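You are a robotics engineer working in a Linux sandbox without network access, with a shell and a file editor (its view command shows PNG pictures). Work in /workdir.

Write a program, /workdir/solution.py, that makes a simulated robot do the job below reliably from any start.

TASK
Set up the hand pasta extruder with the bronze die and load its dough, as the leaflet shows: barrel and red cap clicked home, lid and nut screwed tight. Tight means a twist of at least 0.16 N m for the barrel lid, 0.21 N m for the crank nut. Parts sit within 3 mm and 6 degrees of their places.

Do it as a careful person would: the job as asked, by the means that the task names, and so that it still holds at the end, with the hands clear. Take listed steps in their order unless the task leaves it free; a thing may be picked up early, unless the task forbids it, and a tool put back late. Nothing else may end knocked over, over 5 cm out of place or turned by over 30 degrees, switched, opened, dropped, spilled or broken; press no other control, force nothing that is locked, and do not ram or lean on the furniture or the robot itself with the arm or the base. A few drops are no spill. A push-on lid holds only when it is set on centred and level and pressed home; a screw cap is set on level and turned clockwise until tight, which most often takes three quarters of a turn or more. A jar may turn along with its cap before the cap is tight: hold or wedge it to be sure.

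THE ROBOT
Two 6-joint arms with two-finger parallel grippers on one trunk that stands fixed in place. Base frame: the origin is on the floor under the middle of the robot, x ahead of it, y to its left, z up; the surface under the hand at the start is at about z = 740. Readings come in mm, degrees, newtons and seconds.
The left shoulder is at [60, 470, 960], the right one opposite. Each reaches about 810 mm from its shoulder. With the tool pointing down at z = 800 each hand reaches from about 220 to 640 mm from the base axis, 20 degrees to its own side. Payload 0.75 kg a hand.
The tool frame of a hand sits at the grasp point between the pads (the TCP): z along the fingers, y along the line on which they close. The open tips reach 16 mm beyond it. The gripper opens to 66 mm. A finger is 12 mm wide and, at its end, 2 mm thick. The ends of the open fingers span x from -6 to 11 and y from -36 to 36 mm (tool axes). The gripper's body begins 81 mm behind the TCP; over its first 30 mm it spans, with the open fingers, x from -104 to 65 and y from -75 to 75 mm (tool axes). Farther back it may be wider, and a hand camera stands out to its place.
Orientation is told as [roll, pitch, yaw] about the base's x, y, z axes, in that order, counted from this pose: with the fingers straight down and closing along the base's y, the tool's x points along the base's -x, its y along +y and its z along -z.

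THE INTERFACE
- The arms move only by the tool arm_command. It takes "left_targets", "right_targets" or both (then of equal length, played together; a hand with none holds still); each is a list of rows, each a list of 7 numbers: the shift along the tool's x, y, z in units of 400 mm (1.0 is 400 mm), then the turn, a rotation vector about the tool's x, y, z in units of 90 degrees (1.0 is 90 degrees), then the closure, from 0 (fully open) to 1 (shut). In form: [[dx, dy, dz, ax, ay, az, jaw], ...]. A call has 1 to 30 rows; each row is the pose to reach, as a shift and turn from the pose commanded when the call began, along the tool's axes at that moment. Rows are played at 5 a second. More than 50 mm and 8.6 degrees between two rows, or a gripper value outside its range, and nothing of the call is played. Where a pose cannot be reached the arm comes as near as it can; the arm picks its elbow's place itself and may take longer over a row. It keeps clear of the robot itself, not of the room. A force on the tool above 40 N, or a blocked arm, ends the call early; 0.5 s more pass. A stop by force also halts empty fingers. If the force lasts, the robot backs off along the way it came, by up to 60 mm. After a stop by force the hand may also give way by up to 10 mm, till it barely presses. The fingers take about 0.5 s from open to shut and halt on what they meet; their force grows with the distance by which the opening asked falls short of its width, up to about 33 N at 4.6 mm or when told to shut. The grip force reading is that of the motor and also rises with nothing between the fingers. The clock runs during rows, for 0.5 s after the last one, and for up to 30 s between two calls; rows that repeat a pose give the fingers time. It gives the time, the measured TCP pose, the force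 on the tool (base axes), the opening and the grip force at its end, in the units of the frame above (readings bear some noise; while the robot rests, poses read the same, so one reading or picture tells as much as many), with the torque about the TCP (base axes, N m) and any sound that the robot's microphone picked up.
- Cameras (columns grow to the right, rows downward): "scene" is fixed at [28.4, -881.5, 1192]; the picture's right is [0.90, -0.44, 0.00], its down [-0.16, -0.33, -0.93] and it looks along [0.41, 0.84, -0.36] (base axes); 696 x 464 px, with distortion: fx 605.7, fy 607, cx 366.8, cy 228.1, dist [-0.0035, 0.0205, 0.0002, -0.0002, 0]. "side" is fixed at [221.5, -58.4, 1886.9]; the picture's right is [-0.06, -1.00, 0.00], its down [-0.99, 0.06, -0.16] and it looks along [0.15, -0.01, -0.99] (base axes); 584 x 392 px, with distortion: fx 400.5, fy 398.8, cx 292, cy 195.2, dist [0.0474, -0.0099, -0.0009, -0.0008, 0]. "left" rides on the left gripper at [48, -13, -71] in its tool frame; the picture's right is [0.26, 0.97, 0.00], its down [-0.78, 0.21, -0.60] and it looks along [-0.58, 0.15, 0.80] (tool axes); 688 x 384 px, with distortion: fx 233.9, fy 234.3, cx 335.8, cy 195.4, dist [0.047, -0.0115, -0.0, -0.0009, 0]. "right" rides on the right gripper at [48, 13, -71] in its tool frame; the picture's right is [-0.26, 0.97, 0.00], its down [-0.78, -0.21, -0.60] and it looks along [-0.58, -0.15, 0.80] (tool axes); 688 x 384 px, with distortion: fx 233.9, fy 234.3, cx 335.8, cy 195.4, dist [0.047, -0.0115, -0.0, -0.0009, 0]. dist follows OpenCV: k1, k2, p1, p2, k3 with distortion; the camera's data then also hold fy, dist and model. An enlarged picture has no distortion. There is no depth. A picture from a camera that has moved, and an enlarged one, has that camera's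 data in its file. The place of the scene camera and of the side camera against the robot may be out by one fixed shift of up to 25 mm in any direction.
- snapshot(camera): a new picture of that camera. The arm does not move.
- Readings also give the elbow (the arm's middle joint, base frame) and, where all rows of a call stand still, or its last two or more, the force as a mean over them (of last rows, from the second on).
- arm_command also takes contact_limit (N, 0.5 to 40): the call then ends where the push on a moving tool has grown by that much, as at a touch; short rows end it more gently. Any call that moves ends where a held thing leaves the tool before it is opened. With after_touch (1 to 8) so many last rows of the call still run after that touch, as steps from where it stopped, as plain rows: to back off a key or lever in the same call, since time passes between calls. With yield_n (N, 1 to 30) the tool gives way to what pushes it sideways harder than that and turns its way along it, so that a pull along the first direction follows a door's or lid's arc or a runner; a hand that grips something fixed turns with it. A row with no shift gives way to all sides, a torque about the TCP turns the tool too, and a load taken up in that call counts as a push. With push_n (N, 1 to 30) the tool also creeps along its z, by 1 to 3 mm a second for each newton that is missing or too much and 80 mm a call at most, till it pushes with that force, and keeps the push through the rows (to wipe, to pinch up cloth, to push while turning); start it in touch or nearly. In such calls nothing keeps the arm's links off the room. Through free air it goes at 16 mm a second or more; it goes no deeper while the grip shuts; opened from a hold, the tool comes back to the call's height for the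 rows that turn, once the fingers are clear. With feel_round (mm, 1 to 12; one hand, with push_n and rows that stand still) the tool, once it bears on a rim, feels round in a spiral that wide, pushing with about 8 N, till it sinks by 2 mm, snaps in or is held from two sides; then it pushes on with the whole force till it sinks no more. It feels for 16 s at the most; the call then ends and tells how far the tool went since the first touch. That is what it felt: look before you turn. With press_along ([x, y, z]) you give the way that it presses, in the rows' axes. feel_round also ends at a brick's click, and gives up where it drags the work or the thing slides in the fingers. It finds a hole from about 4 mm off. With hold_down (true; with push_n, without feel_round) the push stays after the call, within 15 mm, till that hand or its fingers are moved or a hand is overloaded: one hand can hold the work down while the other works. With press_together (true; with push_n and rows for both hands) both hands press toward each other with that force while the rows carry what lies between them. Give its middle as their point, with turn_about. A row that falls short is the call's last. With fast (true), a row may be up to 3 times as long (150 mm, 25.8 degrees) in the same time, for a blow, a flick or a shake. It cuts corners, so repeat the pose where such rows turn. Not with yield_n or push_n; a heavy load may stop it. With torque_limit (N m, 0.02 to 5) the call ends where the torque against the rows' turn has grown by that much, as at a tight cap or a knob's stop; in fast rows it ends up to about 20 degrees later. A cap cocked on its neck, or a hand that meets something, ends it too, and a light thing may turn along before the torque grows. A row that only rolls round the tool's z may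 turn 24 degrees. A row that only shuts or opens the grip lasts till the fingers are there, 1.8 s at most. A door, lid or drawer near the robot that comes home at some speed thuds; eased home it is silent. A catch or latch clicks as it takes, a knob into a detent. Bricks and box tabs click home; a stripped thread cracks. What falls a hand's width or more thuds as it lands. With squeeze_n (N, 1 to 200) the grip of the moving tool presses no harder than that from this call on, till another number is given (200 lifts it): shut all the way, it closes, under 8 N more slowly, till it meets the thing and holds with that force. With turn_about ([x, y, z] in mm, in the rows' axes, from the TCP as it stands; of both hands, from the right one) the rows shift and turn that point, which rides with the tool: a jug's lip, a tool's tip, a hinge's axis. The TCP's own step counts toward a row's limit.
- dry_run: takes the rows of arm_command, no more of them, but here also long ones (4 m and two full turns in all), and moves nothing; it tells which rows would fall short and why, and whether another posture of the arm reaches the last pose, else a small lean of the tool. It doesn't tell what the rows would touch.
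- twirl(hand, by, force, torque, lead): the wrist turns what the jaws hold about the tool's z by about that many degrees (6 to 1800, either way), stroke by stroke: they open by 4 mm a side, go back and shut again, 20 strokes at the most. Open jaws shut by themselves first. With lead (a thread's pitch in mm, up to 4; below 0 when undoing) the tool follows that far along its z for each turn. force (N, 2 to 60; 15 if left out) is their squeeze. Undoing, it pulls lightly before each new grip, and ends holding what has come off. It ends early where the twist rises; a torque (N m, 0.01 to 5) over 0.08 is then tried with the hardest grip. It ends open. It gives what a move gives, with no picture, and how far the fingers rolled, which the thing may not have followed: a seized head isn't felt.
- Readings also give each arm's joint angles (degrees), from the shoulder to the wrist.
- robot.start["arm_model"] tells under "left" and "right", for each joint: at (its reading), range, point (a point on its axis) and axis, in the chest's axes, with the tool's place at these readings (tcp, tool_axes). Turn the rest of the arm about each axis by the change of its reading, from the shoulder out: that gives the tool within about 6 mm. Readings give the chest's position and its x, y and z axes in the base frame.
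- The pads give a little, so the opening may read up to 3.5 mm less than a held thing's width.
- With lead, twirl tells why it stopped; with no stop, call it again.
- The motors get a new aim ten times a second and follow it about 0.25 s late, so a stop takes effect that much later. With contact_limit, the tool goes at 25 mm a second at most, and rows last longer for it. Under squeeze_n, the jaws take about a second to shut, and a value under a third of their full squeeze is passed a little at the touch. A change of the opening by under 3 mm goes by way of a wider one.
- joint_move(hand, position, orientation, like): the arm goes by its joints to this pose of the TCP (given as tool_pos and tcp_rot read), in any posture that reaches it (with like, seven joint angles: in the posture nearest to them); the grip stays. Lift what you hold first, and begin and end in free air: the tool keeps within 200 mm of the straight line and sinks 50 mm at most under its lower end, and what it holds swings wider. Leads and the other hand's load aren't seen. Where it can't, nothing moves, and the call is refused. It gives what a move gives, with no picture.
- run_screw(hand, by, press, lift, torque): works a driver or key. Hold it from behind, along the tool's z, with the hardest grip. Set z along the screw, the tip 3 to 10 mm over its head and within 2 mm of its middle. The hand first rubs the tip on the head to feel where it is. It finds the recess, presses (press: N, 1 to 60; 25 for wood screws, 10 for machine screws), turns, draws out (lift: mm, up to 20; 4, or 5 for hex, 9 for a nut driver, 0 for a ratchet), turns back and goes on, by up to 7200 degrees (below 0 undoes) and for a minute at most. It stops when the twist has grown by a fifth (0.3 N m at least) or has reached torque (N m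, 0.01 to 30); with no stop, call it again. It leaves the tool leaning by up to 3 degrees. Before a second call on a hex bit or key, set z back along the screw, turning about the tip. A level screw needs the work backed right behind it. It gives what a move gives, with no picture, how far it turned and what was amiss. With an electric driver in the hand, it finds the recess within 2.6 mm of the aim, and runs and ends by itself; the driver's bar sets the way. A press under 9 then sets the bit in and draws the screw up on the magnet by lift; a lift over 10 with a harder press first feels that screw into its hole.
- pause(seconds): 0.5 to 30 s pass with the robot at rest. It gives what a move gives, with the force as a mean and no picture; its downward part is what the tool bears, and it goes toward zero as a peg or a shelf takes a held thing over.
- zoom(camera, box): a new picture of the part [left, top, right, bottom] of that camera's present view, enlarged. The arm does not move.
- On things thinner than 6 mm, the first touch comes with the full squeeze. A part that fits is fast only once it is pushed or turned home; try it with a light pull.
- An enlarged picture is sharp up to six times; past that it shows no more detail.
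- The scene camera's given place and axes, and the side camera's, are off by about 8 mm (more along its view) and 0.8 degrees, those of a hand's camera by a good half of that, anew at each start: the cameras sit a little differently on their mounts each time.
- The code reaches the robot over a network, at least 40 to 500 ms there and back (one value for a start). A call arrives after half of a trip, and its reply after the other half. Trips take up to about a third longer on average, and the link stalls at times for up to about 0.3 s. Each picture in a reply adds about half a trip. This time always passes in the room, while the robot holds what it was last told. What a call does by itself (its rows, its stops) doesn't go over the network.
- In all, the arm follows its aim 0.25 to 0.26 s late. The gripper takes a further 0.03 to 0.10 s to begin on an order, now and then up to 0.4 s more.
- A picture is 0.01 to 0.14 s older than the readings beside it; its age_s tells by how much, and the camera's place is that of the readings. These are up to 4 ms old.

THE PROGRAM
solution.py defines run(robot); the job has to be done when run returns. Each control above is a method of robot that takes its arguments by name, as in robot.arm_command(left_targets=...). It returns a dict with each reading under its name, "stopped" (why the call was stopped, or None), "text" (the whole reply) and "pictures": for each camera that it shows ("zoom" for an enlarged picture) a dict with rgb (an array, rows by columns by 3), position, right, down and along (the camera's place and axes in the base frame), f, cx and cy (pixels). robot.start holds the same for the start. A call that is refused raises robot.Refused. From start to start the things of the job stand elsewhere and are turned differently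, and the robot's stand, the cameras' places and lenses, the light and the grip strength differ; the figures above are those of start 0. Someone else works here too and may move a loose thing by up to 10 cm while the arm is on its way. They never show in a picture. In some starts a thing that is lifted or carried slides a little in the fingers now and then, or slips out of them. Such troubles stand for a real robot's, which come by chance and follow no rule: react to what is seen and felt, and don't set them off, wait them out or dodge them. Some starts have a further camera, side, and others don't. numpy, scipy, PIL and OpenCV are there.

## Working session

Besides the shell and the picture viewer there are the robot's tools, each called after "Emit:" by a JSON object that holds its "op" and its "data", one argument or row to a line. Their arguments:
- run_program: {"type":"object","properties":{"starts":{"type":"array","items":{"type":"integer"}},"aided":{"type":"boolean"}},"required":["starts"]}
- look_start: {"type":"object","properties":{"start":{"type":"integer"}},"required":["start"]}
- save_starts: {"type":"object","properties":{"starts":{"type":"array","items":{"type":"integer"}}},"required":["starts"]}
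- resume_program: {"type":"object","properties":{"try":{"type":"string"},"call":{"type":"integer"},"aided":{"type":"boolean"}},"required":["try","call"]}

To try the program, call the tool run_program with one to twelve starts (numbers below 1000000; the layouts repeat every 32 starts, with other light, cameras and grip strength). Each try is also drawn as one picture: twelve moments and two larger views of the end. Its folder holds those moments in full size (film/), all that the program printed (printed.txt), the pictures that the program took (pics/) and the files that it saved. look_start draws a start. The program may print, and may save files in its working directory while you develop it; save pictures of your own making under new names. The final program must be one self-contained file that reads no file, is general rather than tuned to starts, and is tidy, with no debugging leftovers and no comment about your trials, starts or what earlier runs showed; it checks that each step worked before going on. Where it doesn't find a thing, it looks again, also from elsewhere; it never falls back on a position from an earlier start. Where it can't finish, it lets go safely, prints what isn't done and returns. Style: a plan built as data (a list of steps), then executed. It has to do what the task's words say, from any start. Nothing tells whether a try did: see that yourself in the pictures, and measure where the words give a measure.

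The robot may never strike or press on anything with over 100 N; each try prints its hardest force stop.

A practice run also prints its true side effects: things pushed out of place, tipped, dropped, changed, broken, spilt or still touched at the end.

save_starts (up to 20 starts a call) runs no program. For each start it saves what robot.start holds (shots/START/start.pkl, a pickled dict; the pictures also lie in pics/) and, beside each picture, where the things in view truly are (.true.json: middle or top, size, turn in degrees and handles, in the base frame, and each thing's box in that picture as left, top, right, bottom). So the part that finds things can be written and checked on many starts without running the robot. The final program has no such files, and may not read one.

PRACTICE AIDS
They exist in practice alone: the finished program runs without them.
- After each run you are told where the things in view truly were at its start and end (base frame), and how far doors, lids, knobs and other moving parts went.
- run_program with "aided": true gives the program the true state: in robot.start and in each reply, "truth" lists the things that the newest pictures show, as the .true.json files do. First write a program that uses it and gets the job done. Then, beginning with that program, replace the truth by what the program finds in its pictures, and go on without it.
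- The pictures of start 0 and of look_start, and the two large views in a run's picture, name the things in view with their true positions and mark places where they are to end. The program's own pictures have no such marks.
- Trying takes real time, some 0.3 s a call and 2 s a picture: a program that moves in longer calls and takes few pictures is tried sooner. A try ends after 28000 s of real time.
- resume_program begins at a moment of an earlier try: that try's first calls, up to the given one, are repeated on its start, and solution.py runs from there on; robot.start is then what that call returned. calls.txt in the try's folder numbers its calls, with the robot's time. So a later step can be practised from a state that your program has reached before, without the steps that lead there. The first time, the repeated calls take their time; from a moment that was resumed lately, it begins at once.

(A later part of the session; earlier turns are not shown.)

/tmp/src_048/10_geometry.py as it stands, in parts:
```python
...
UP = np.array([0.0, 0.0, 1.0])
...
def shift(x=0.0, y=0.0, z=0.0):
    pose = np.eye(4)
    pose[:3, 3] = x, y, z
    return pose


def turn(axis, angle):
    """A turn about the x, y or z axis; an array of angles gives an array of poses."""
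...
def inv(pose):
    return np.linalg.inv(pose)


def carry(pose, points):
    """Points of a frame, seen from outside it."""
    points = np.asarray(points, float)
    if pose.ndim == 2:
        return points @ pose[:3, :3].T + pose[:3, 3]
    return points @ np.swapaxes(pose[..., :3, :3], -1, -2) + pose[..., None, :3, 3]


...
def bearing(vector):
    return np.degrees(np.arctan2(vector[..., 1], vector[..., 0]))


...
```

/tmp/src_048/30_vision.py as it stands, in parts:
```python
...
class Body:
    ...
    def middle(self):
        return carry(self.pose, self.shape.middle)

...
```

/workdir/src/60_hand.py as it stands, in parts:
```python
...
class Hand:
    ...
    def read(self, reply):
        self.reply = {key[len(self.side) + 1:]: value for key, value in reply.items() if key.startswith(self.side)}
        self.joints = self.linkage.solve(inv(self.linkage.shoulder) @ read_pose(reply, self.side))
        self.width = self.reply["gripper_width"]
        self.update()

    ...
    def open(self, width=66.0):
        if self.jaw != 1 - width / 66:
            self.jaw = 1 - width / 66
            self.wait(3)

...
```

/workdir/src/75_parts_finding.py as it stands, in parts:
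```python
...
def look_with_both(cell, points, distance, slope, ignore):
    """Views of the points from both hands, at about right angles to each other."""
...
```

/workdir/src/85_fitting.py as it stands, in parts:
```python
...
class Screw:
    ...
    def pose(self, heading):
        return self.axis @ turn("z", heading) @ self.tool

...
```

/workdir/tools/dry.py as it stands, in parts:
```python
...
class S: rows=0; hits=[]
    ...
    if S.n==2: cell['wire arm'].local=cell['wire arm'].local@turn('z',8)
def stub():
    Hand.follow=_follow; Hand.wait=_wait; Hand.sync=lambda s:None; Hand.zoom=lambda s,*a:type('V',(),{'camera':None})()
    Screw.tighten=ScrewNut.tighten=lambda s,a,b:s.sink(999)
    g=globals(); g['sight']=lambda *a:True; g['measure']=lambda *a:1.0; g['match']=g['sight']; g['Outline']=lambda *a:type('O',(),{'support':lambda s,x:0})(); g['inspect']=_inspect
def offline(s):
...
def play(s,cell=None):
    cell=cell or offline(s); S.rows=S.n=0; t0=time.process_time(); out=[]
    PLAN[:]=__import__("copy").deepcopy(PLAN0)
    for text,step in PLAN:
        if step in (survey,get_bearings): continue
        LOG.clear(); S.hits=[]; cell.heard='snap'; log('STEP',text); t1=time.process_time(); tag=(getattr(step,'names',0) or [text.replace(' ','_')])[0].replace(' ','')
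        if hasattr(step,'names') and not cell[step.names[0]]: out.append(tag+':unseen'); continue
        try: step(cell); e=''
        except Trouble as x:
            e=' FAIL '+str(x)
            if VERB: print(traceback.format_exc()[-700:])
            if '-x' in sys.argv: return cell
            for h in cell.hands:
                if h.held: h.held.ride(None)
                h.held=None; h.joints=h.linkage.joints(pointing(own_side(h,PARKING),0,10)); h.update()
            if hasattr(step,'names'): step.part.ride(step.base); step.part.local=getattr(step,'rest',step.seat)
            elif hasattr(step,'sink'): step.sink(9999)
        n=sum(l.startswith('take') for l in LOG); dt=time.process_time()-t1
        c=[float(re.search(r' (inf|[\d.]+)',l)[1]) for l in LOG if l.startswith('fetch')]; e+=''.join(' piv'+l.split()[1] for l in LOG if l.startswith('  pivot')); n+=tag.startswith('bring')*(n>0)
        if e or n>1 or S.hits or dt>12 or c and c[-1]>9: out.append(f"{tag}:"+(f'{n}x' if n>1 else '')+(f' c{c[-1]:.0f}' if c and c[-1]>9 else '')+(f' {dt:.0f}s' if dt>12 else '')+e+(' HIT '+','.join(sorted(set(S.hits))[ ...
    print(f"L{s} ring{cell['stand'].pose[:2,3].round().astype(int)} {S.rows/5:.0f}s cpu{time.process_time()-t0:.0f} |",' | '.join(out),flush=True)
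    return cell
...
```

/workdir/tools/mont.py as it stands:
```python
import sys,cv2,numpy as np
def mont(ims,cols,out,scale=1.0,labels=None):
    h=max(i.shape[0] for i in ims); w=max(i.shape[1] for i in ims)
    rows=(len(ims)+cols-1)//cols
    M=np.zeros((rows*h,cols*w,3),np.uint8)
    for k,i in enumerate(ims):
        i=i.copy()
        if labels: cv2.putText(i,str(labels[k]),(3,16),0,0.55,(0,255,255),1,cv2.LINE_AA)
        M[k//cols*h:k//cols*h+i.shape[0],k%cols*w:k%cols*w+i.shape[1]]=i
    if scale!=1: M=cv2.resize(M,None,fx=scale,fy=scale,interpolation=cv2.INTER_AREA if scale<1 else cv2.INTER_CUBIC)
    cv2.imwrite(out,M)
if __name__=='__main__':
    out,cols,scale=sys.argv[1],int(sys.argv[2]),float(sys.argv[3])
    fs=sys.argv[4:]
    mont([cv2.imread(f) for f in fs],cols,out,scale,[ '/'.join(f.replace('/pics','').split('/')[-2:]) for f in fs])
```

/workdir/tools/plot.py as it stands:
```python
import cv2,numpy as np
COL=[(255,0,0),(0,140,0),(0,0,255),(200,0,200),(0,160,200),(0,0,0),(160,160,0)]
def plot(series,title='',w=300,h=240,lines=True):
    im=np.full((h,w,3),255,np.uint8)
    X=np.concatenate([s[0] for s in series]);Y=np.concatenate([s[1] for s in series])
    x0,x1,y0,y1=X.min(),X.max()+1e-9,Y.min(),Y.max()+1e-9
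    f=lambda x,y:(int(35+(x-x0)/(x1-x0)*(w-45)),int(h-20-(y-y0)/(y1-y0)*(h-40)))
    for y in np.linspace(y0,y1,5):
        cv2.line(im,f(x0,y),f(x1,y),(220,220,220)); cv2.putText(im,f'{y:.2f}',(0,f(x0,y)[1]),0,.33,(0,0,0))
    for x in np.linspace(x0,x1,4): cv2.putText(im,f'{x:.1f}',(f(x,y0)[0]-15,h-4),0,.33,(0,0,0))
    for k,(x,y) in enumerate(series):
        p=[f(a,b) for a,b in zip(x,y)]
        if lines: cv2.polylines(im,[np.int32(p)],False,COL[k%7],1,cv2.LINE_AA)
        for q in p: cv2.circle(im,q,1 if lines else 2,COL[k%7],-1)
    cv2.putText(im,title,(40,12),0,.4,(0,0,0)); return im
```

```bash
cd /workdir && cat src/60_hand.py; cat dev/base.py dev/full.py dev/e8.py; cat /tmp/t3.py
```

```text
# ---------------------------------------------------------------- a hand

def finger_section(z):
    """The x and y ranges of the finger that lies on the +y side of shut jaws."""
    t = (16 - z) / 56
    return (-4 - 16 * t, 8 + 16 * t), (0.3 + 2.2 * t, 2.2 + 19.8 * t)


FINGERS = [Shape(Hull([(x, side * y, z) for z in (16, -70) for x, y in itertools.product(*finger_section(z))], 3))
           for side in (1, -1)]
FINGER_SPHERES = np.array([(x, np.mean(ys), z, 0.55 * np.ptp(ys))
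                           for z in (15, 12, 8, 3, -3, -10, -19, -30, -44, -62) for xs, ys in [finger_section(z)]
                           for x in np.linspace(xs[0] + 0.45 * np.ptp(ys), xs[1] - 0.45 * np.ptp(ys), 3)])
PALM = Spheres([(x, y, -98, 24) for x in (-9, 9) for y in (-58, -29, 0, 29, 58)],
               [(x, y, -85, 15) for x in (34, 54) for y in (-13, 13)],
               [(x, 0, z, 32) for x in (-45, -80) for z in (-116, -135)],
               [(0, 0, z, 46) for z in (-135, -165, -200)])
FOREARM = Spheres([(0, 0, z, 48) for z in range(0, 300, 40)])
UPPER_ARM = Spheres([(0, 0, z, 70) for z in (150, 220, 290)])
PLATFORM = Body(Shape(Hull(list(itertools.product((0, 162), (-580, 580), (785, 835))), 200)), np.eye(4))
SELF_BERTH = 22.0    # the robot halts a move that comes nearer to its own body
DOWN = np.array([0, 0, -1.0, 0, 0, 0])


def paced(count):
    """Fractions of a way that take about so many rows, with a soft start and end."""
    rows = np.arange(int(count) + 3) + 1.0
    speeds = np.minimum(np.minimum(rows, rows[::-1]), 3)
    return np.cumsum(speeds) / speeds.sum()


def route(ends, stops, clear, scale):
    """A way between two ends in few clear legs, or None. A tree of ways grows from each end until they meet."""
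    trees = [[[end]] for end in ends]
    for stop in stops:
        for tree in trees:
            nearest = sorted(tree, key=lambda way: norm((way[-1] - stop) * scale))[:2]
            tree += itertools.islice((way + [stop] for way in nearest if clear(way[-1], stop)), 1)
        if all(tree[-1][-1] is stop for tree in trees):
            way, rest = [ends[0]], trees[0][-1][1:] + trees[1][-1][-2::-1]
            while rest:
                k = next(k for k in reversed(range(len(rest))) if k == 0 or clear(way[-1], rest[k]))
                way, rest = way + [rest[k]], rest[k + 1:]
            return way
    return None


class Hand:
    """One arm with its gripper and camera. Paths are arrays of joint readings; poses are true ones."""

    GIVE = np.array([1.33, 0.216, 0.252, 0.735, 1.55, 5.5])    # degrees for each N m
    SWEEP = np.array([1, 1, 0.7, 0.35, 0.35, 0.2])            # how much room a turn of each joint takes

    def __init__(self, cell, side):
        self.cell, self.side = cell, side
        self.linkage = Linkage(cell.robot.start, side)
        self.lens = cell.robot.start["pictures"][side]
        self.frame = np.array(self.lens["rgb"].shape[1::-1], float)
        self.tool = Body(PALM, np.eye(4), name=side + " hand")
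        self.limbs = [Body(shape, np.eye(4), name=side + " arm") for shape in (UPPER_ARM, FOREARM)]
        self.fingers = [Body(shape, np.eye(4), self.tool, side + " finger") for shape in FINGERS]
        self.camera = Body(None, np.eye(4), self.tool)
        self.bodies = [self.tool, *self.limbs, *self.fingers]
        self.held, self.grip, self.aim, self.jaw, self.tried = None, None, None, 0.0, []
        self.trim, self.trim_doubt = np.zeros((6, 3)), np.zeros((6, 3, 3)) + np.diag([0.02, 0.003, 0.05])
        self.read(cell.robot.start)

    @property
    def other(self):
        return next(hand for hand in self.cell.hands if hand is not self)

    def read(self, reply):
        self.reply = {key[len(self.side) + 1:]: value for key, value in reply.items() if key.startswith(self.side)}
        self.joints = self.linkage.solve(inv(self.linkage.shoulder) @ read_pose(reply, self.side))
        self.width = self.reply["gripper_width"]
        self.update()

    def ghost(self, pose):
        """The bodies that the arm would fill with its tool at another pose."""
        links = self.linkage.links(np.nan_to_num(self.linkage.joints(pose)))
        return [Body(FOREARM, links[2]), Body(PALM, pose), *[Body(f.shape, pose @ f.local) for f in self.fingers]]

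    def update(self):
        links = self.linkage.links(self.joints)
        self.limbs[0].pose, self.limbs[1].pose, self.tool.pose = links[1], links[2], links[5]
        self.camera.local = self.linkage.mount()
        self.fingers[0].local, self.fingers[1].local = shift(y=self.width / 2), shift(y=-self.width / 2)

    # ---- moving

    def sync(self):
        """Gives the arm a known aim at which it rests where it is; rows count from that aim."""
        self.aim = self.joints - self.linkage.sag(self.joints)[0] - self.trim[:, 0]
        pose = self.linkage.shoulder @ self.linkage.frames(self.aim)[-1]
        angles = Rotation.from_matrix(pose[:3, :3] @ DOWNWARD).as_euler("xyz", degrees=True)
        self.cell.call("joint_move", hand=self.side, position=pose[:3, 3].tolist(), orientation=angles.tolist(),
                       like=self.reply["joint angles"])

    def send(self, aims, **options):
        if self.aim is None:
            self.sync()
        for k in range(0, len(aims), 30):
            steps = inv(self.linkage.frames(self.aim)[-1]) @ self.linkage.frames(aims[k:k + 30])[-1]
            spins = Rotation.from_matrix(steps[:, :3, :3]).as_rotvec(degrees=True)
            rows = np.c_[steps[:, :3, 3] / 400, spins / 90, np.full(len(steps), self.jaw)]
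            reply = self.cell.call("arm_command", **{self.side + "_targets": rows.tolist()}, **options)
            if reply["stopped"]:
                self.sync()
                raise Stopped(reply["stopped"])
            self.aim = aims[k:k + 30][-1]

    def follow(self, path, wrench=None, **options):
        """Follows a path, leading each joint by its friction. A wrench (N, N m) is exerted on the way."""
        path = np.array(path)
        ways, last = [np.zeros(6)], self.joints
        for row in path:
            moves = np.abs(row - last) > 0.02
            ways.append(np.where(moves, np.sign(row - last), ways[-1]))
            last = np.where(moves, row, last)
        hang, stick = np.linspace(self.linkage.sag(path[0]), self.linkage.sag(path[-1]), len(path)).transpose(1, 0, 2)
        rests = path - hang * (1 + self.trim[:, 2]) - self.trim[:, 0]
        aims = rests + ways[1:] * (stick + self.trim[:, 1])
        aims = np.vstack([aims, aims[-1], aims[-1]])
        if wrench is not None:
            levers = self.linkage.jacobian(path[-1], carry(self.linkage.tool(path[-1]), self.tip))
            ramp = middles(norm(wrench), 4.0)
            shares = np.r_[ramp, np.ones(len(aims)), ramp[::-2]]
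            aims = np.pad(aims, ((len(ramp), len(ramp[::2])), (0, 0)), "edge")
            aims += np.outer(shares, (wrench * np.repeat([np.degrees(0.001), 1], 3)) @ levers * self.GIVE)
        q0 = self.joints  #dev
        self.send(np.vstack([aims, rests[-1]]), **options)
        record('moves', (self.side, q0, path[-6:], len(path), ways[-1], aims[-1], rests[-1], self.joints, self.held and self.held.name, wrench, self.trim.copy(), sys._getframe(2).f_code.co_name, sys._getframe(3).f_code.co_name))  #dev
        return ways[-1]

    def learn(self, misses, ways):
        """Corrects each joint's rest, friction and sag by where a free move ended."""
        effects = np.c_[np.ones(6), -ways, self.linkage.sag(self.joints)[0]]
        for miss, effect, trim, doubt in zip(misses, effects, self.trim, self.trim_doubt):
            if effect[1]:
                gain = doubt @ effect / (effect @ doubt @ effect + 0.04)
                trim += gain * np.clip(miss, -0.5, 0.5)
                doubt -= np.outer(gain, effect @ doubt)

    @property
    def tip(self):
        """The point that has to be exact, in the tool's frame: a held part's foot, or the fingertips."""
        return self.held.local[:3, 3] if self.held else np.array([0, 0, 9.0])

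    @property
    def softness(self):
        """The matrix that tells by how many mm the fingertips yield to a force in N."""
        levers = self.linkage.jacobian(self.joints, carry(self.tool.pose, self.tip))[:3]
        return levers * self.GIVE @ levers.T * np.degrees(0.001)

    def trace(self, poses, rows, wrench=None, **options):
        """Moves the tool through closely spaced poses in so many rows, but slower where a joint has to hurry."""
        path = self.linkage.joints(poses)
        steps = np.abs(np.diff(path, axis=0)).max(1)
        if self.linkage.slack(path)[1:].min() < min(-3, self.linkage.slack(path[0]) - 1) or not steps.max() < 30:
            raise Trouble(f"the {self.side} arm does not reach")
        times = np.r_[0, np.cumsum(np.maximum(steps / 9, (rows + 0.01) / len(steps)))]
        when = times[-1] * paced(times[-1])
        self.follow(np.array([np.interp(when, times, joint) for joint in path.T]).T, wrench, **options)

    def glide(self, goal, pace=12.0, wrench=None, via=()):
        """Goes straight to a pose, or by way of others, by `pace` mm a row."""
        poses, rows = [self.tool.pose], 0
        for end in (*via, goal):
            step = gap(poses[-1], end)
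            length = max(norm(step[:3]) / pace, norm(step[3:]) / 5)
            poses += [nudged(poses[-1], step * share) for share in np.linspace(0, 1, int(5 * length) + 4)[1:]]
            rows += length
        self.trace(np.array(poses), rows, wrench)

    def travel(self, goal):
        """Goes to a posture by a way that is clear."""
        path = []
        for start, end in itertools.pairwise(self.way_to(goal)):
            poses = self.linkage.tool(np.linspace(start, end, 9))
            steps = np.array([gap(a, b) for a, b in itertools.pairwise(poses)])
            rows = 8 * max(norm(steps[:, :3], axis=1).max() / 36, norm(steps[:, 3:], axis=1).max() / 7)
            path += list(start + np.outer(paced(max(rows, np.abs(end - start).max() / 9)), end - start))
        ways = self.follow(path)
        if not self.held:
            self.learn(self.joints - goal, ways)
        if np.abs(self.joints - goal).max() > 2.5:
            self.sync()
            raise Trouble(f"the {self.side} arm fell short")

    def rise(self):
        """Lifts a hand that is near the table."""
        lift = min(TABLE + 200 - self.tool.pose[2, 3], 160) / 8
        posture = self.joints + np.array([0, -1, 0.1, 0, 0.6, 0]) * lift
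        if lift > 3 and self.room([posture])[0] > 15:
            self.travel(posture)

    def open(self, width=66.0):
        if self.jaw != 1 - width / 66:
            self.jaw = 1 - width / 66
            self.wait(3)

    def engage(self, grip):
        """Readies the fingers for a grip."""
        self.grip = grip
        self.open(grip.opening)

    def shut(self, squeeze):
        self.jaw = 1.0
        self.wait(5, squeeze_n=squeeze)

    def wait(self, rows, **options):
        if self.aim is None:
            self.sync()
        self.send(np.tile(self.aim, (rows, 1)), **options)

    # ---- keeping clear

    def room(self, path, things=None, width=None, floor=None):
        """For each posture, how near the arm and its load come to the things (30 mm at most).

        With a width, the hand is taken to be empty and that far open.
        """
        links = self.linkage.links(np.nan_to_num(path))
        finger = FINGER_SPHERES + [0, (width or self.width) / 2, 0, 0]
        tool = [PALM.rows, finger, finger * [1, -1, 1, 1]]
        if self.held and not width:
            tool.append(np.pad(carry(self.held.local, self.held.kind.probes), ((0, 0), (0, 1))))
        if things is None:
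            things, floor = self.cell.but(self.held) + self.other.bodies, self.cell.floor
        places, sizes = np.array([thing.middle for thing in things]), np.array([t.shape.radius for t in things])
        berths = [0 if isinstance(thing, Part) else SELF_BERTH for thing in things]
        room = np.full(len(path), 30.0)
        for link, rows in [(links[2], FOREARM.rows)] + [(links[5], rows) for rows in tool]:
            group = Spheres(rows)
            centres = carry(link, group.centres)
            room = np.minimum(room, (centres[..., 2] - group.radii).min(1) - (floor or 0))
            near = cdist(carry(link, [group.middle])[:, 0], places) < sizes + berths + group.radius + 30
            for thing, berth, which in zip(things, berths, near.T):
                if which.any():
                    away = thing.shape.distance(carry(inv(thing.pose), centres[which].reshape(-1, 3))) - berth
                    room[which] = np.minimum(room[which], (away.reshape(which.sum(), -1) - group.radii).min(1))
        return np.where(self.linkage.slack(path) < -3, -99, room)

    def way_to(self, goal, margin=15.0):
        """Postures from here to the goal between which the arm keeps clear."""
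        if self.linkage.slack(goal) < -3:
            raise Trouble(f"the {self.side} arm does not reach")
        random, ends = self.cell.random, np.array([self.joints, goal])
        tight = np.minimum(self.room(ends), margin) - 1

        def clear(a, b):
            path = np.linspace(a, b, int(norm((b - a) * self.SWEEP) / 1.2) + 3)
            need = np.minimum((tight + 0.7 * cdist(path * self.SWEEP, ends * self.SWEEP)).min(1), margin)
            return all((self.room(path[k::4]) >= need[k::4]).all() for k in (2, 0, 1, 3) if k < len(path))

        if clear(*ends):
            return ends
        for count, spread in ((100, 1.3), (600, 2.0)):
            detours = random.uniform([-20, -35, -25, -15, -20, -20], [20, 3, 35, 15, 12, 20], (count, 6))
            detours[:, 4] -= detours[:, 1] + detours[:, 2]
            shares = np.clip(random.uniform(-0.2, 1.2, (count, 1)), 0, 1)
            detours = ends[0] + shares * (goal - ends[0]) + detours * random.uniform(0.1, spread, (count, 1))
            stops = detours[(self.room(detours) > margin) & (self.linkage.slack(detours) > 0)]
            way = route(ends, stops[cdist(stops * self.SWEEP, ends * self.SWEEP).sum(1).argsort()], clear, self.SWEEP)
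            if way:
                return way
        raise Trouble(f"no clear way for the {self.side} arm")

    def strain(self, path, margin=12):
        """How awkward postures are, counted from a margin of slack on; infinite where out of reach."""
        slack = self.linkage.slack(path)
        cost = (np.maximum(margin - slack, 0) / 8) ** 2 + (path[..., 3] / 130) ** 2 + (path[..., 5] / 200) ** 2
        return np.where(slack > 0, cost, np.inf)

    # ---- looking

    def pixels(self, points):
        """Where points of the camera's frame lie in its own, distorted picture."""
        flat = np.clip(points[:, :2] / np.maximum(points[:, 2:], 10), -1.6, 1.6)
        spread = (flat ** 2).sum(1, keepdims=True)
        flat = flat * (1 + self.lens["dist"][0] * spread + self.lens["dist"][1] * spread ** 2)
        return [self.lens["cx"], self.lens["cy"]] + self.lens["f"] * flat

    def zoom(self, points=None, border=6.0):
        """A view that just takes in the points with a border in mm; without points, all that the camera sees."""
        low, high = np.zeros(2), self.frame
        if points is not None:
            local, border = carry(inv(self.camera.pose), points), np.array([border, border, 0])
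            low, high = np.clip([self.pixels(local - border).min(0), self.pixels(local + border).max(0)], low, high)
            half = np.maximum(high - low, self.frame / 6) / 2
            middle = np.clip((low + high) / 2, half, self.frame - half)
            low, high = middle - half, middle + half
        frame = np.clip([low, high], 0, self.frame).round(1).ravel().tolist()
        picture = self.cell.robot.zoom(camera=self.side, box=frame)["pictures"]["zoom"]
        robot = [Body(body.shape, body.pose) for body in self.fingers + self.other.bodies]
        return View(picture, Body(None, self.camera.pose), robot + self.cell.things)

    def unseen(self, points, tool, ignore):
        """The share of the points that the camera would not see with the tool at a given pose."""
        points, camera = points[::len(points) // 60 + 1], tool @ self.camera.local
        screens = [thing for thing in self.cell.things + self.other.bodies if thing not in ignore]
        screens += [Body(finger.shape, tool @ finger.local) for finger in self.fingers]
        pixels = self.pixels(carry(inv(camera), points))
        return (((pixels < 12) | (pixels > self.frame - 12)).any(1) | screened(points, camera[:3, 3], screens)).mean()

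    def vantage(self, points, distance, slope, across=None, unlike=(), ignore=(), avoid=()):
        """A clear posture from which the camera sees the points, at about this distance and downward slope.

        A view at right angles to the direction `across` is preferred, and a posture `unlike` the given ones.
        """
        heading, tilt, roll, ahead, aside, scale = self.cell.random.uniform(
            [-180, -45, -1, 10, -10, 0.85], [180, 80, 1, 38, 10, 2.2], (8000, 6)).T
        poses = pointing((0, 0, 0), heading, tilt, roll * (45 if slope < 65 else 170))
        sights = (poses @ turn("y", -ahead) @ turn("x", aside))[:, :3, 2]
        eyes = (points.min(0) + points.max(0)) / 2 - sights * distance * scale[:, None]
        poses[:, :3, 3] = eyes - (poses @ self.camera.local)[:, :3, 3]
        postures = self.linkage.joints(poses)
        costs = self.strain(postures) + ((np.degrees(np.arcsin(-sights[:, 2])) - slope) / 15) ** 2 + 2 * scale
        costs[np.minimum(poses[:, 2, 3], eyes[:, 2]) < self.cell.floor + 40] = np.inf
        postures = np.nan_to_num(postures)
        costs += np.abs(postures - self.joints).max(1) / 90
        if across is not None:
            costs += 4 * (sights @ unit(across)) ** 2
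        if len(unlike):
            costs += 200 / (cdist(postures, unlike).min(1) + 10)
        best = np.argsort(costs)[:min(300, np.isfinite(costs).sum())]
        things = self.cell.but() + self.other.bodies + list(avoid)
        best = best[self.room(postures[best], things, floor=self.cell.floor) > 15][:60] if len(best) else best
        if not len(best):
            raise Trouble(f"no place to look from for the {self.side} hand")
        choice, least = None, np.inf
        for k in best:
            if costs[k] < least:
                cost = costs[k] + 12 * self.unseen(points, poses[k], ignore)
                choice, least = (k, cost) if cost < least else (choice, least)
        return postures[choice]


class Cell:
    """The robot and all that is known about the things in front of it."""

    def __init__(self, robot):
        self.robot, self.things, self.missing, self.views, self.heard = robot, [], [], [], ""
        self.floor = TABLE + 210    # the hands stay above the tallest part until all parts are found
        self.random = np.random.default_rng(0)
        self.hands = [Hand(self, "left"), Hand(self, "right")]

    def __getitem__(self, name):
        return next((thing for thing in self.things + self.missing if thing.name == name), None)

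    def note(self, part, found=True):
        """Lists a part as one whose place is known, or as missing."""
        self.things[:] = [thing for thing in self.things if thing is not part] + [part] * found
        self.missing[:] = [thing for thing in self.missing if thing is not part] + [part] * (not found)

    @property
    def built(self):
        """The stand and all that has been fitted to it."""
        return [thing for thing in self.things if self["stand"] in thing.chain()]

    def loose_parts(self, near):
        """The other parts of the extruder that still lie about, the nearest to a part first."""
        parts = [thing for thing in self.things if thing.kind.grips and not thing.rides and thing.name != near.name]
        return sorted(parts, key=lambda part: norm(part.middle - near.middle) - part.shape.radius)

    def but(self, *left_out):
        """All that is in the way, apart from the arms and the given things."""
        return [thing for thing in self.things if thing not in left_out] + [PLATFORM]

    def call(self, name, **arguments):
        try:
            reply = getattr(self.robot, name)(**arguments)
        except self.robot.Refused as refusal:
            raise Trouble(f"the robot refused a move ({refusal})") from None
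        for hand in self.hands:
            hand.read(reply)
        self.heard += "".join(line for line in reply["text"].splitlines() if line.startswith("heard"))
        return reply
# development harness: log, checkpoints, overlays
import pickle, time, os, sys, traceback, re
cv2.setNumThreads(1)
np.set_printoptions(suppress=True, linewidth=220, precision=1)
class Dev: robot=None; n=0; pic=0
_print=print
def print(s): log('PRINT',s[:150]); s.startswith('Not done') or _print(s[:150])
def log(*a):
    r=Dev.robot
    with open('log.txt','a') as f: _print(f'{r.count:4d} {r.clock:6.1f} {time.process_time():5.1f}',*[f'{x:.2f}' if isinstance(x,float) else x for x in a],file=f)
class Proxy:
    def __init__(s,robot): s._r=robot; s.start=robot.start; s.Refused=robot.Refused; s.count=0; s.clock=0.; s.truth={}; s.note(robot.start); Dev.robot=s
    def note(s,r):
        for t in r.get('truth') or []:
            n=t['name']
            if n=='firm dough ball':
                b=[k for k in(n,n+'2') if k in s.truth]; d=[norm(np.subtract(s.truth[k]['centre'],t['centre'])) for k in b]
                n=n if not b else n+'2' if len(b)==1 and d[0]>10 else b[int(np.argmin(d))]
            s.truth[n]=t
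    def __getattr__(s,name):
        def f(**kw):
            s.count+=1; r=getattr(s._r,name)(**kw); s.clock=r.get('clock',s.clock); s.note(r); s.last=r
            if 'left_gripper_width' in r and name!='zoom':
                with open('trace.txt','a') as f: _print(s.count,name,[k[0]+str(len(v)) if 'targets' in k else f'{k}={v}' for k,v in kw.items() if k not in('position','orientation','like')],*[f"{h[0]} {r[h+'_gripper_width']} {r[h+'_grasp_force']}N {r[h+'_contact_force']}" for h in('left','right')],'<'.join(f.name for f in traceback.extract_stack()[-3:-9:-1]),file=f)
            x=[l for l in r['text'].splitlines() if not re.match(r'(left_|right_|chest|clock|truth)',l) and l.strip()]
            k=re.sub(r'[-\d.]+','',' '.join(x))
            if name not in('zoom','snapshot') and (r.get('stopped') or k not in TEXTS or re.search('sound|hear|click|thud|crack',k)): TEXTS.add(k); log('TEXT',name,' | '.join(x)[:400])
            return r
        return f
TEXTS=set()
TN={'small floured pan':'pan','swing wire arm':'wire arm','bronze rigatoni die':'die','hopper funnel':'funnel','feed auger':'auger','extruder crank':'crank','firm dough ball':'ball','firm dough ball2':'ball','loop pusher':'pusher','post cap':'cap','extruder barrel':'barrel','barrel lid':'lid','crank nut':'nut','steel spaghetti die':'steel die','extruder stand':'stand','dough board':'board','drying block':'block'}
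def true(name):
    t=[t for k,t in Dev.robot.truth.items() if TN.get(k)==name]
    return ' '.join(f"TRUE{x['centre']} yaw {x['yaw']} tilt {x['tilt']} z {x['foot_top_z']}" for x in t)
def truepose(t):
    n=TN[t['name']]; s=KINDS[n].shape; R=turn('z',t['yaw']+(90 if n=='stand' else 0))
    if n=='crank' and t['tilt']>45: R=R@turn('x',90)
    T=shift(*t['centre'])@R@shift(*-s.middle)
    T[2,3]=max(740,t['foot_top_z'][0])+(11 if n=='crank' else 0)
    return T
def overlay(view,bodies,k=1,most=900):
    im=cv2.resize(np.ascontiguousarray(view.rgb[:,:,::-1]),None,fx=k,fy=k,interpolation=cv2.INTER_CUBIC)
    for i,b in enumerate(bodies):
        o=Outline(view,b,most)
        if len(o.rows)<1: continue
        o.project()
        for p in (o.pixels+.5)*k-.5: cv2.circle(im,tuple(int(x) for x in np.round(p*16)),14,[(0,255,0),(255,0,255),(0,255,255),(255,255,0),(0,0,255)][i%5],-1,cv2.LINE_AA,4)
    return im
def show(tag,views,bodies):
    Dev.pic+=1; os.makedirs('o',exist_ok=True)
    cv2.imwrite(f'o/{Dev.robot.count:04d}_{tag.replace(" ","")}.jpg',np.hstack([overlay(v,bodies)[:382,:688] for v in views]),[1,88])
    record('views',(tag,Dev.robot.count,[{**viewdata(v),'rgb':cv2.imencode('.jpg',v.rgb,[1,97,cv2.IMWRITE_JPEG_SAMPLING_FACTOR,cv2.IMWRITE_JPEG_SAMPLING_FACTOR_444])[1]} for v in views],[freeze(b) for b in bodies],[freeze(b) for b in views[0].screens if isinstance(b,Part)]))
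def record(name,x):
    with open(name+'.pkl','ab') as f: pickle.dump(x,f)
def freeze(b): return dict(name=b.name,kind=[k for k,v in KINDS.items() if v is b.kind][0],pose=b.pose,rides=b.rides and b.rides.name,extra={k:v for k,v in vars(b).items() if k not in('name','kind','shape','local','rides','grip')})
def save(cell,tag):
    os.makedirs('ck',exist_ok=True)
    st=dict(start={**cell.robot.start,'pictures':{h:{**cell.robot.start['pictures'][h],'rgb':np.zeros((384,688,0))} for h in('left','right')}},count=cell.robot.count,truth=cell.robot.truth,things=[freeze(b) for b in cell.things],cell={k:v for k,v in vars(cell).items() if k not in('robot','things','hands','missing','views')},
      hands=[({k:getattr(h,k) for k in('aim','jaw','trim','trim_doubt','joints','width')},vars(h.linkage),h.held and (h.held.name,h.held.kind.grips.index(h.grip))) for h in cell.hands])
    pickle.dump(st,open(f'ck/{cell.robot.count}.pkl','wb')); log('CHECKPOINT',tag)
def load(robot,path):
    st=pickle.load(open(path,'rb')); now=robot.start; robot.start=st['start']; robot.count=st['count']; robot.truth={**st['truth'],**robot.truth}
    cell=Cell(robot); vars(cell).update(st['cell'])
    for t in st['things']: p=Part({'ball':'first ball','ball2':'second ball'}.get(t['name'],t['name']),t['pose']); vars(p).update(t['extra']); cell.things.append(p)
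    for h,(a,l,held) in zip(cell.hands,st['hands']):
        vars(h).update(a); vars(h.linkage).update(l); h.update()
        if held: h.held=cell[held[0]]; h.grip=h.held.kind.grips[held[1]]; h.held.ride(h.tool)
        if now and 'left_tool_pos' in now: h.read(now)
    for t in st['things']:
        if t['rides'] and cell[t['rides']]: cell[t['name']].ride(cell[t['rides']])
    return cell
def from_truth(cell):
    T=cell.robot.truth; C=cell['stand'].pose@inv(truepose(T['extruder stand'])); cell.floor=TABLE
    for k,t in T.items():
        if k in TN and k!='extruder stand': n=TN[k]; cell.things.append(Part(n if n!='ball' else 'second ball' if cell['first ball'] else 'first ball',C@truepose(t)))
    cell.things.append(Part('leaflet',cell['stand'].pose@shift(225)))
    cell.things.append(Part('wall',cell['stand'].pose@shift(0,690)))
def viewdata(v): return dict(rgb=v.rgb,f=v.f,cx=v.centre[0],cy=v.centre[1],pose=v.camera.pose,robot=[([PALM,FOREARM,UPPER_ARM,*FINGERS].index(b.shape),b.pose) for b in v.screens if not isinstance(b,Part)])
job=run
def mishap(cell,t):
    cell.robot.zoom(camera='scene',box=[0,0,696,464]); tb=traceback.extract_tb(t.__traceback__)
    log('TROUBLE',t,'@','>'.join(f.name for f in tb[1:]),*[f'{h.side} w{h.width} '+(true(h.held.name.replace('first ','').replace('second ','')) if h.held else '') for h in cell.hands if h.grip])
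def run(robot):
    robot=Proxy(robot)
    try: experiment(robot)
    except Exception: log(traceback.format_exc()); print(traceback.format_exc().splitlines()[-1])
    log('END')
def brief(*names):
    T={TN.get(k):t for k,t in Dev.robot.truth.items()}
    return ' '.join(f"{n}{[int(x) for x in T[n]['centre']]} y{T[n]['yaw']:.0f} t{T[n]['tilt']}" for n in names if n in T)
def experiment(robot): job(robot)
def experiment(robot):
    cell=Cell(robot); get_bearings(cell); save(cell,'cal')
    h=cell.hands[1]; park(h); q=h.joints.copy()
    survey(cell); save(cell,'survey')
    for text,step in PLAN:
        if getattr(step,'names',[0])[0]=='barrel':
            log('STEP',text); print(str(carry_out(cell,step))); save(cell,text)
    stand_back(cell)
    cell.floor=500; cell.things[:]=[t for t in cell.things if t.name!='wall']
    h.travel(np.array([-60,30,40,0,40,0.])); h.travel(np.array([-60,66,25,0,20,0.]))
    for a in (66,67,68,69,69.9,71):
        aim=h.aim.copy(); aim[1]=a; h.send(np.tile(aim,(6,1))); log('LIMIT',a,h.joints,h.reply['contact_force'])
import sys; sys.argv=['x']
exec(open('/workdir/tools/dry.py').read().split("if __name")[0].replace('_insp=inspect',''))
cell=offline(0); keep=[t for t in cell.things if not t.kind.grips and t.name!='steel die']
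for n in ('pan','wire arm','die','cap','barrel','funnel','auger','lid','crank','nut','pusher'):
    p=Part(n,np.eye(4)); cell.things[:]=keep+[p]
    for r in p.kind.rests:
        lo=[[] for g in p.kind.grips]
        for yaw in range(0,360,90):
            T=efforts(cell,p,shift(400,-330,740)@turn('z',yaw)@r,LIFT)
            for (h,g),c in T.items(): lo[p.kind.grips.index(g)]+=list(np.abs(TILTS[c.min(1)<9]))
        print(n,'lean %.0f'%lean(r),'up',r[2,:3].round(1),[(int(min(l)),int(max(l))) if l else None for l in lo])
```

```bash
cd /workdir && python3 - <<'E'
s=open('tools/dry.py').read()
a=s.index('_insp=inspect'); b=s.index('def stub')
s=s[:a]+'''def _plumb(cell,views):
    S.n+=1; cell['barrel'].local=shift(z=77)@turn('x',S.n==1 and 1.5 or 0)@turn('z',-90)
    return cell["nut"].middle[:2] - cell["stand"].pose[:2, 3]
def _swing(cell,part,knob):
    poses = part.pose @ turn("z", np.arange(-30, 30, 1.0))
    points = carry(poses[::5], [knob.place + 24 * UP, knob.place * [1, 1, 0], (0, 0, 0)]).reshape(-1, 3)
    look_with_both(cell, points, 260, 55, [part])
    if part.name=='wire arm' and not S.w: S.w=1; part.local=part.local@turn('z',8)
    return bearing((inv(cell["stand"].pose) @ part.pose)[:, 0])
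'''+s[b:]
s=s.replace("g['inspect']=_inspect","g['measure_plumb']=_plumb; g['sight_swing']=_swing").replace("S.rows=S.n=0","S.rows=S.n=S.w=0")
open('tools/dry.py','w').write(s)
E
cat tools/lib.py; time tools/dryall 0 1 2 3 | cut -c1-400
```

```text
import glob,sys,pickle,json,time,os
sys.path.insert(0,'/workdir/tools')
for _f in sorted(glob.glob('/workdir/src/[0-9][0-9]_*.py')):
    exec(compile(open(_f).read(),_f,'exec'))
from mont import mont
from plot import plot
np.set_printoptions(suppress=True,linewidth=220,precision=2)
def campose(p):
    T=np.eye(4); R=np.c_[p['right'],p['down'],p['along']]; u,_,v=np.linalg.svd(R); T[:3,:3]=u@v; T[:3,3]=p['position']; return T
def overlay(view,bodies,k=1,crop=None,most=900,col=None):
    im=cv2.resize(np.ascontiguousarray(view.rgb[:,:,::-1]),None,fx=k,fy=k,interpolation=cv2.INTER_CUBIC); allp=[]
    for i,b in enumerate(bodies):
        o=Outline(view,b,most)
        if len(o.rows)<1: continue
        o.project(); allp.append(o.pixels)
        for p in (o.pixels+.5)*k-.5: cv2.circle(im,tuple(int(x) for x in np.round(p*16)),16,col or [(0,255,0),(255,0,255),(0,255,255),(255,255,0),(0,0,255)][i%5],-1,cv2.LINE_AA,4)
    if crop and allp:
        p=allp[0]*k; c=(p.min(0)+p.max(0))/2; r=np.ptp(p,axis=0).max()/2*1.12+4; s=crop/(2*r)
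        im=cv2.warpAffine(im,np.array([[s,0,crop/2-s*c[0]],[0,s,crop/2-s*c[1]]]),(crop,crop),flags=cv2.INTER_AREA)
    return im
TN={'small floured pan':'pan','swing wire arm':'wire arm','bronze rigatoni die':'die','hopper funnel':'funnel','feed auger':'auger','extruder crank':'crank','firm dough ball':'ball','loop pusher':'pusher','post cap':'cap','extruder barrel':'barrel','barrel lid':'lid','crank nut':'nut','steel spaghetti die':'steel die','extruder stand':'stand','dough board':'board','drying block':'block'}
def undist(p):
    K=np.array([[p['f'],0,p['cx']],[0,p['fy'],p['cy']],[0,0,1]]); K2=K.copy(); K2[1,1]=p['f']
    return dict(p,rgb=cv2.undistort(p['rgb'],K,np.array(p['dist']),None,K2))
class Still:
    def __init__(s,n): s.start=pickle.load(open(f'/workdir/shots/{n}/start.pkl','rb'))
    def zoom(s,camera,box): return {'pictures':{'zoom':undist(s.start['pictures'][camera])}}
def loadpic(f):
    p=json.load(open(f[:-4]+'.json')); p['rgb']=cv2.imread(f)[:,:,::-1].copy(); return p
def records(f):
    out=[]
    for g in sorted(glob.glob(f)):
        with open(g,'rb') as h:
            while True:
                try: out.append(pickle.load(h))
                except EOFError: break
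    return out
def thaw(r):
    tag,n,V,B,S=r; P={t['name']:Part({'ball2':'second ball'}.get(t['name'],t['name']),t['pose']) for t in S+B}
    views=[View({**v,'rgb':cv2.imdecode(v['rgb'],1)},Body(None,v['pose']),[Body([PALM,FOREARM,UPPER_ARM,*FINGERS][i],p) for i,p in v['robot']]+list(P.values())) for v in V]
    return views,[P[t['name']] for t in B]
def log(*a): print(*[f'{x:.2f}' if isinstance(x,float) else x for x in a])
def show(*a): pass
def record(*a): pass
L0 ring[471   0] 1286s cpu51 | OUT: 12s | stand_the_barrel_upright: HIT right/lid -2 in straighten | pusher:2x
L1 ring[471   0] 1322s cpu73 | OUT:3x 27s | pan:2x | barrel: cinf piv95.0 | stand_the_barrel_upright: HIT right/lid -2 in straighten
L2 ring[471 100] 1266s cpu48 | stand_the_barrel_upright: HIT right/lid -2 in straighten
L3 ring[471 -50] 1213s cpu84 | OUT: 16s | turn_the_crank_and_the_wire_arm_to_their_places: HIT left/right finger -3 in close_in | stand_the_barrel_upright: HIT right/lid -2 in straighten | firstball:2x 27s | secondball: 14s | pusher:2x
real	2m40.379s
user	4m15.216s
sys	0m4.709s
```

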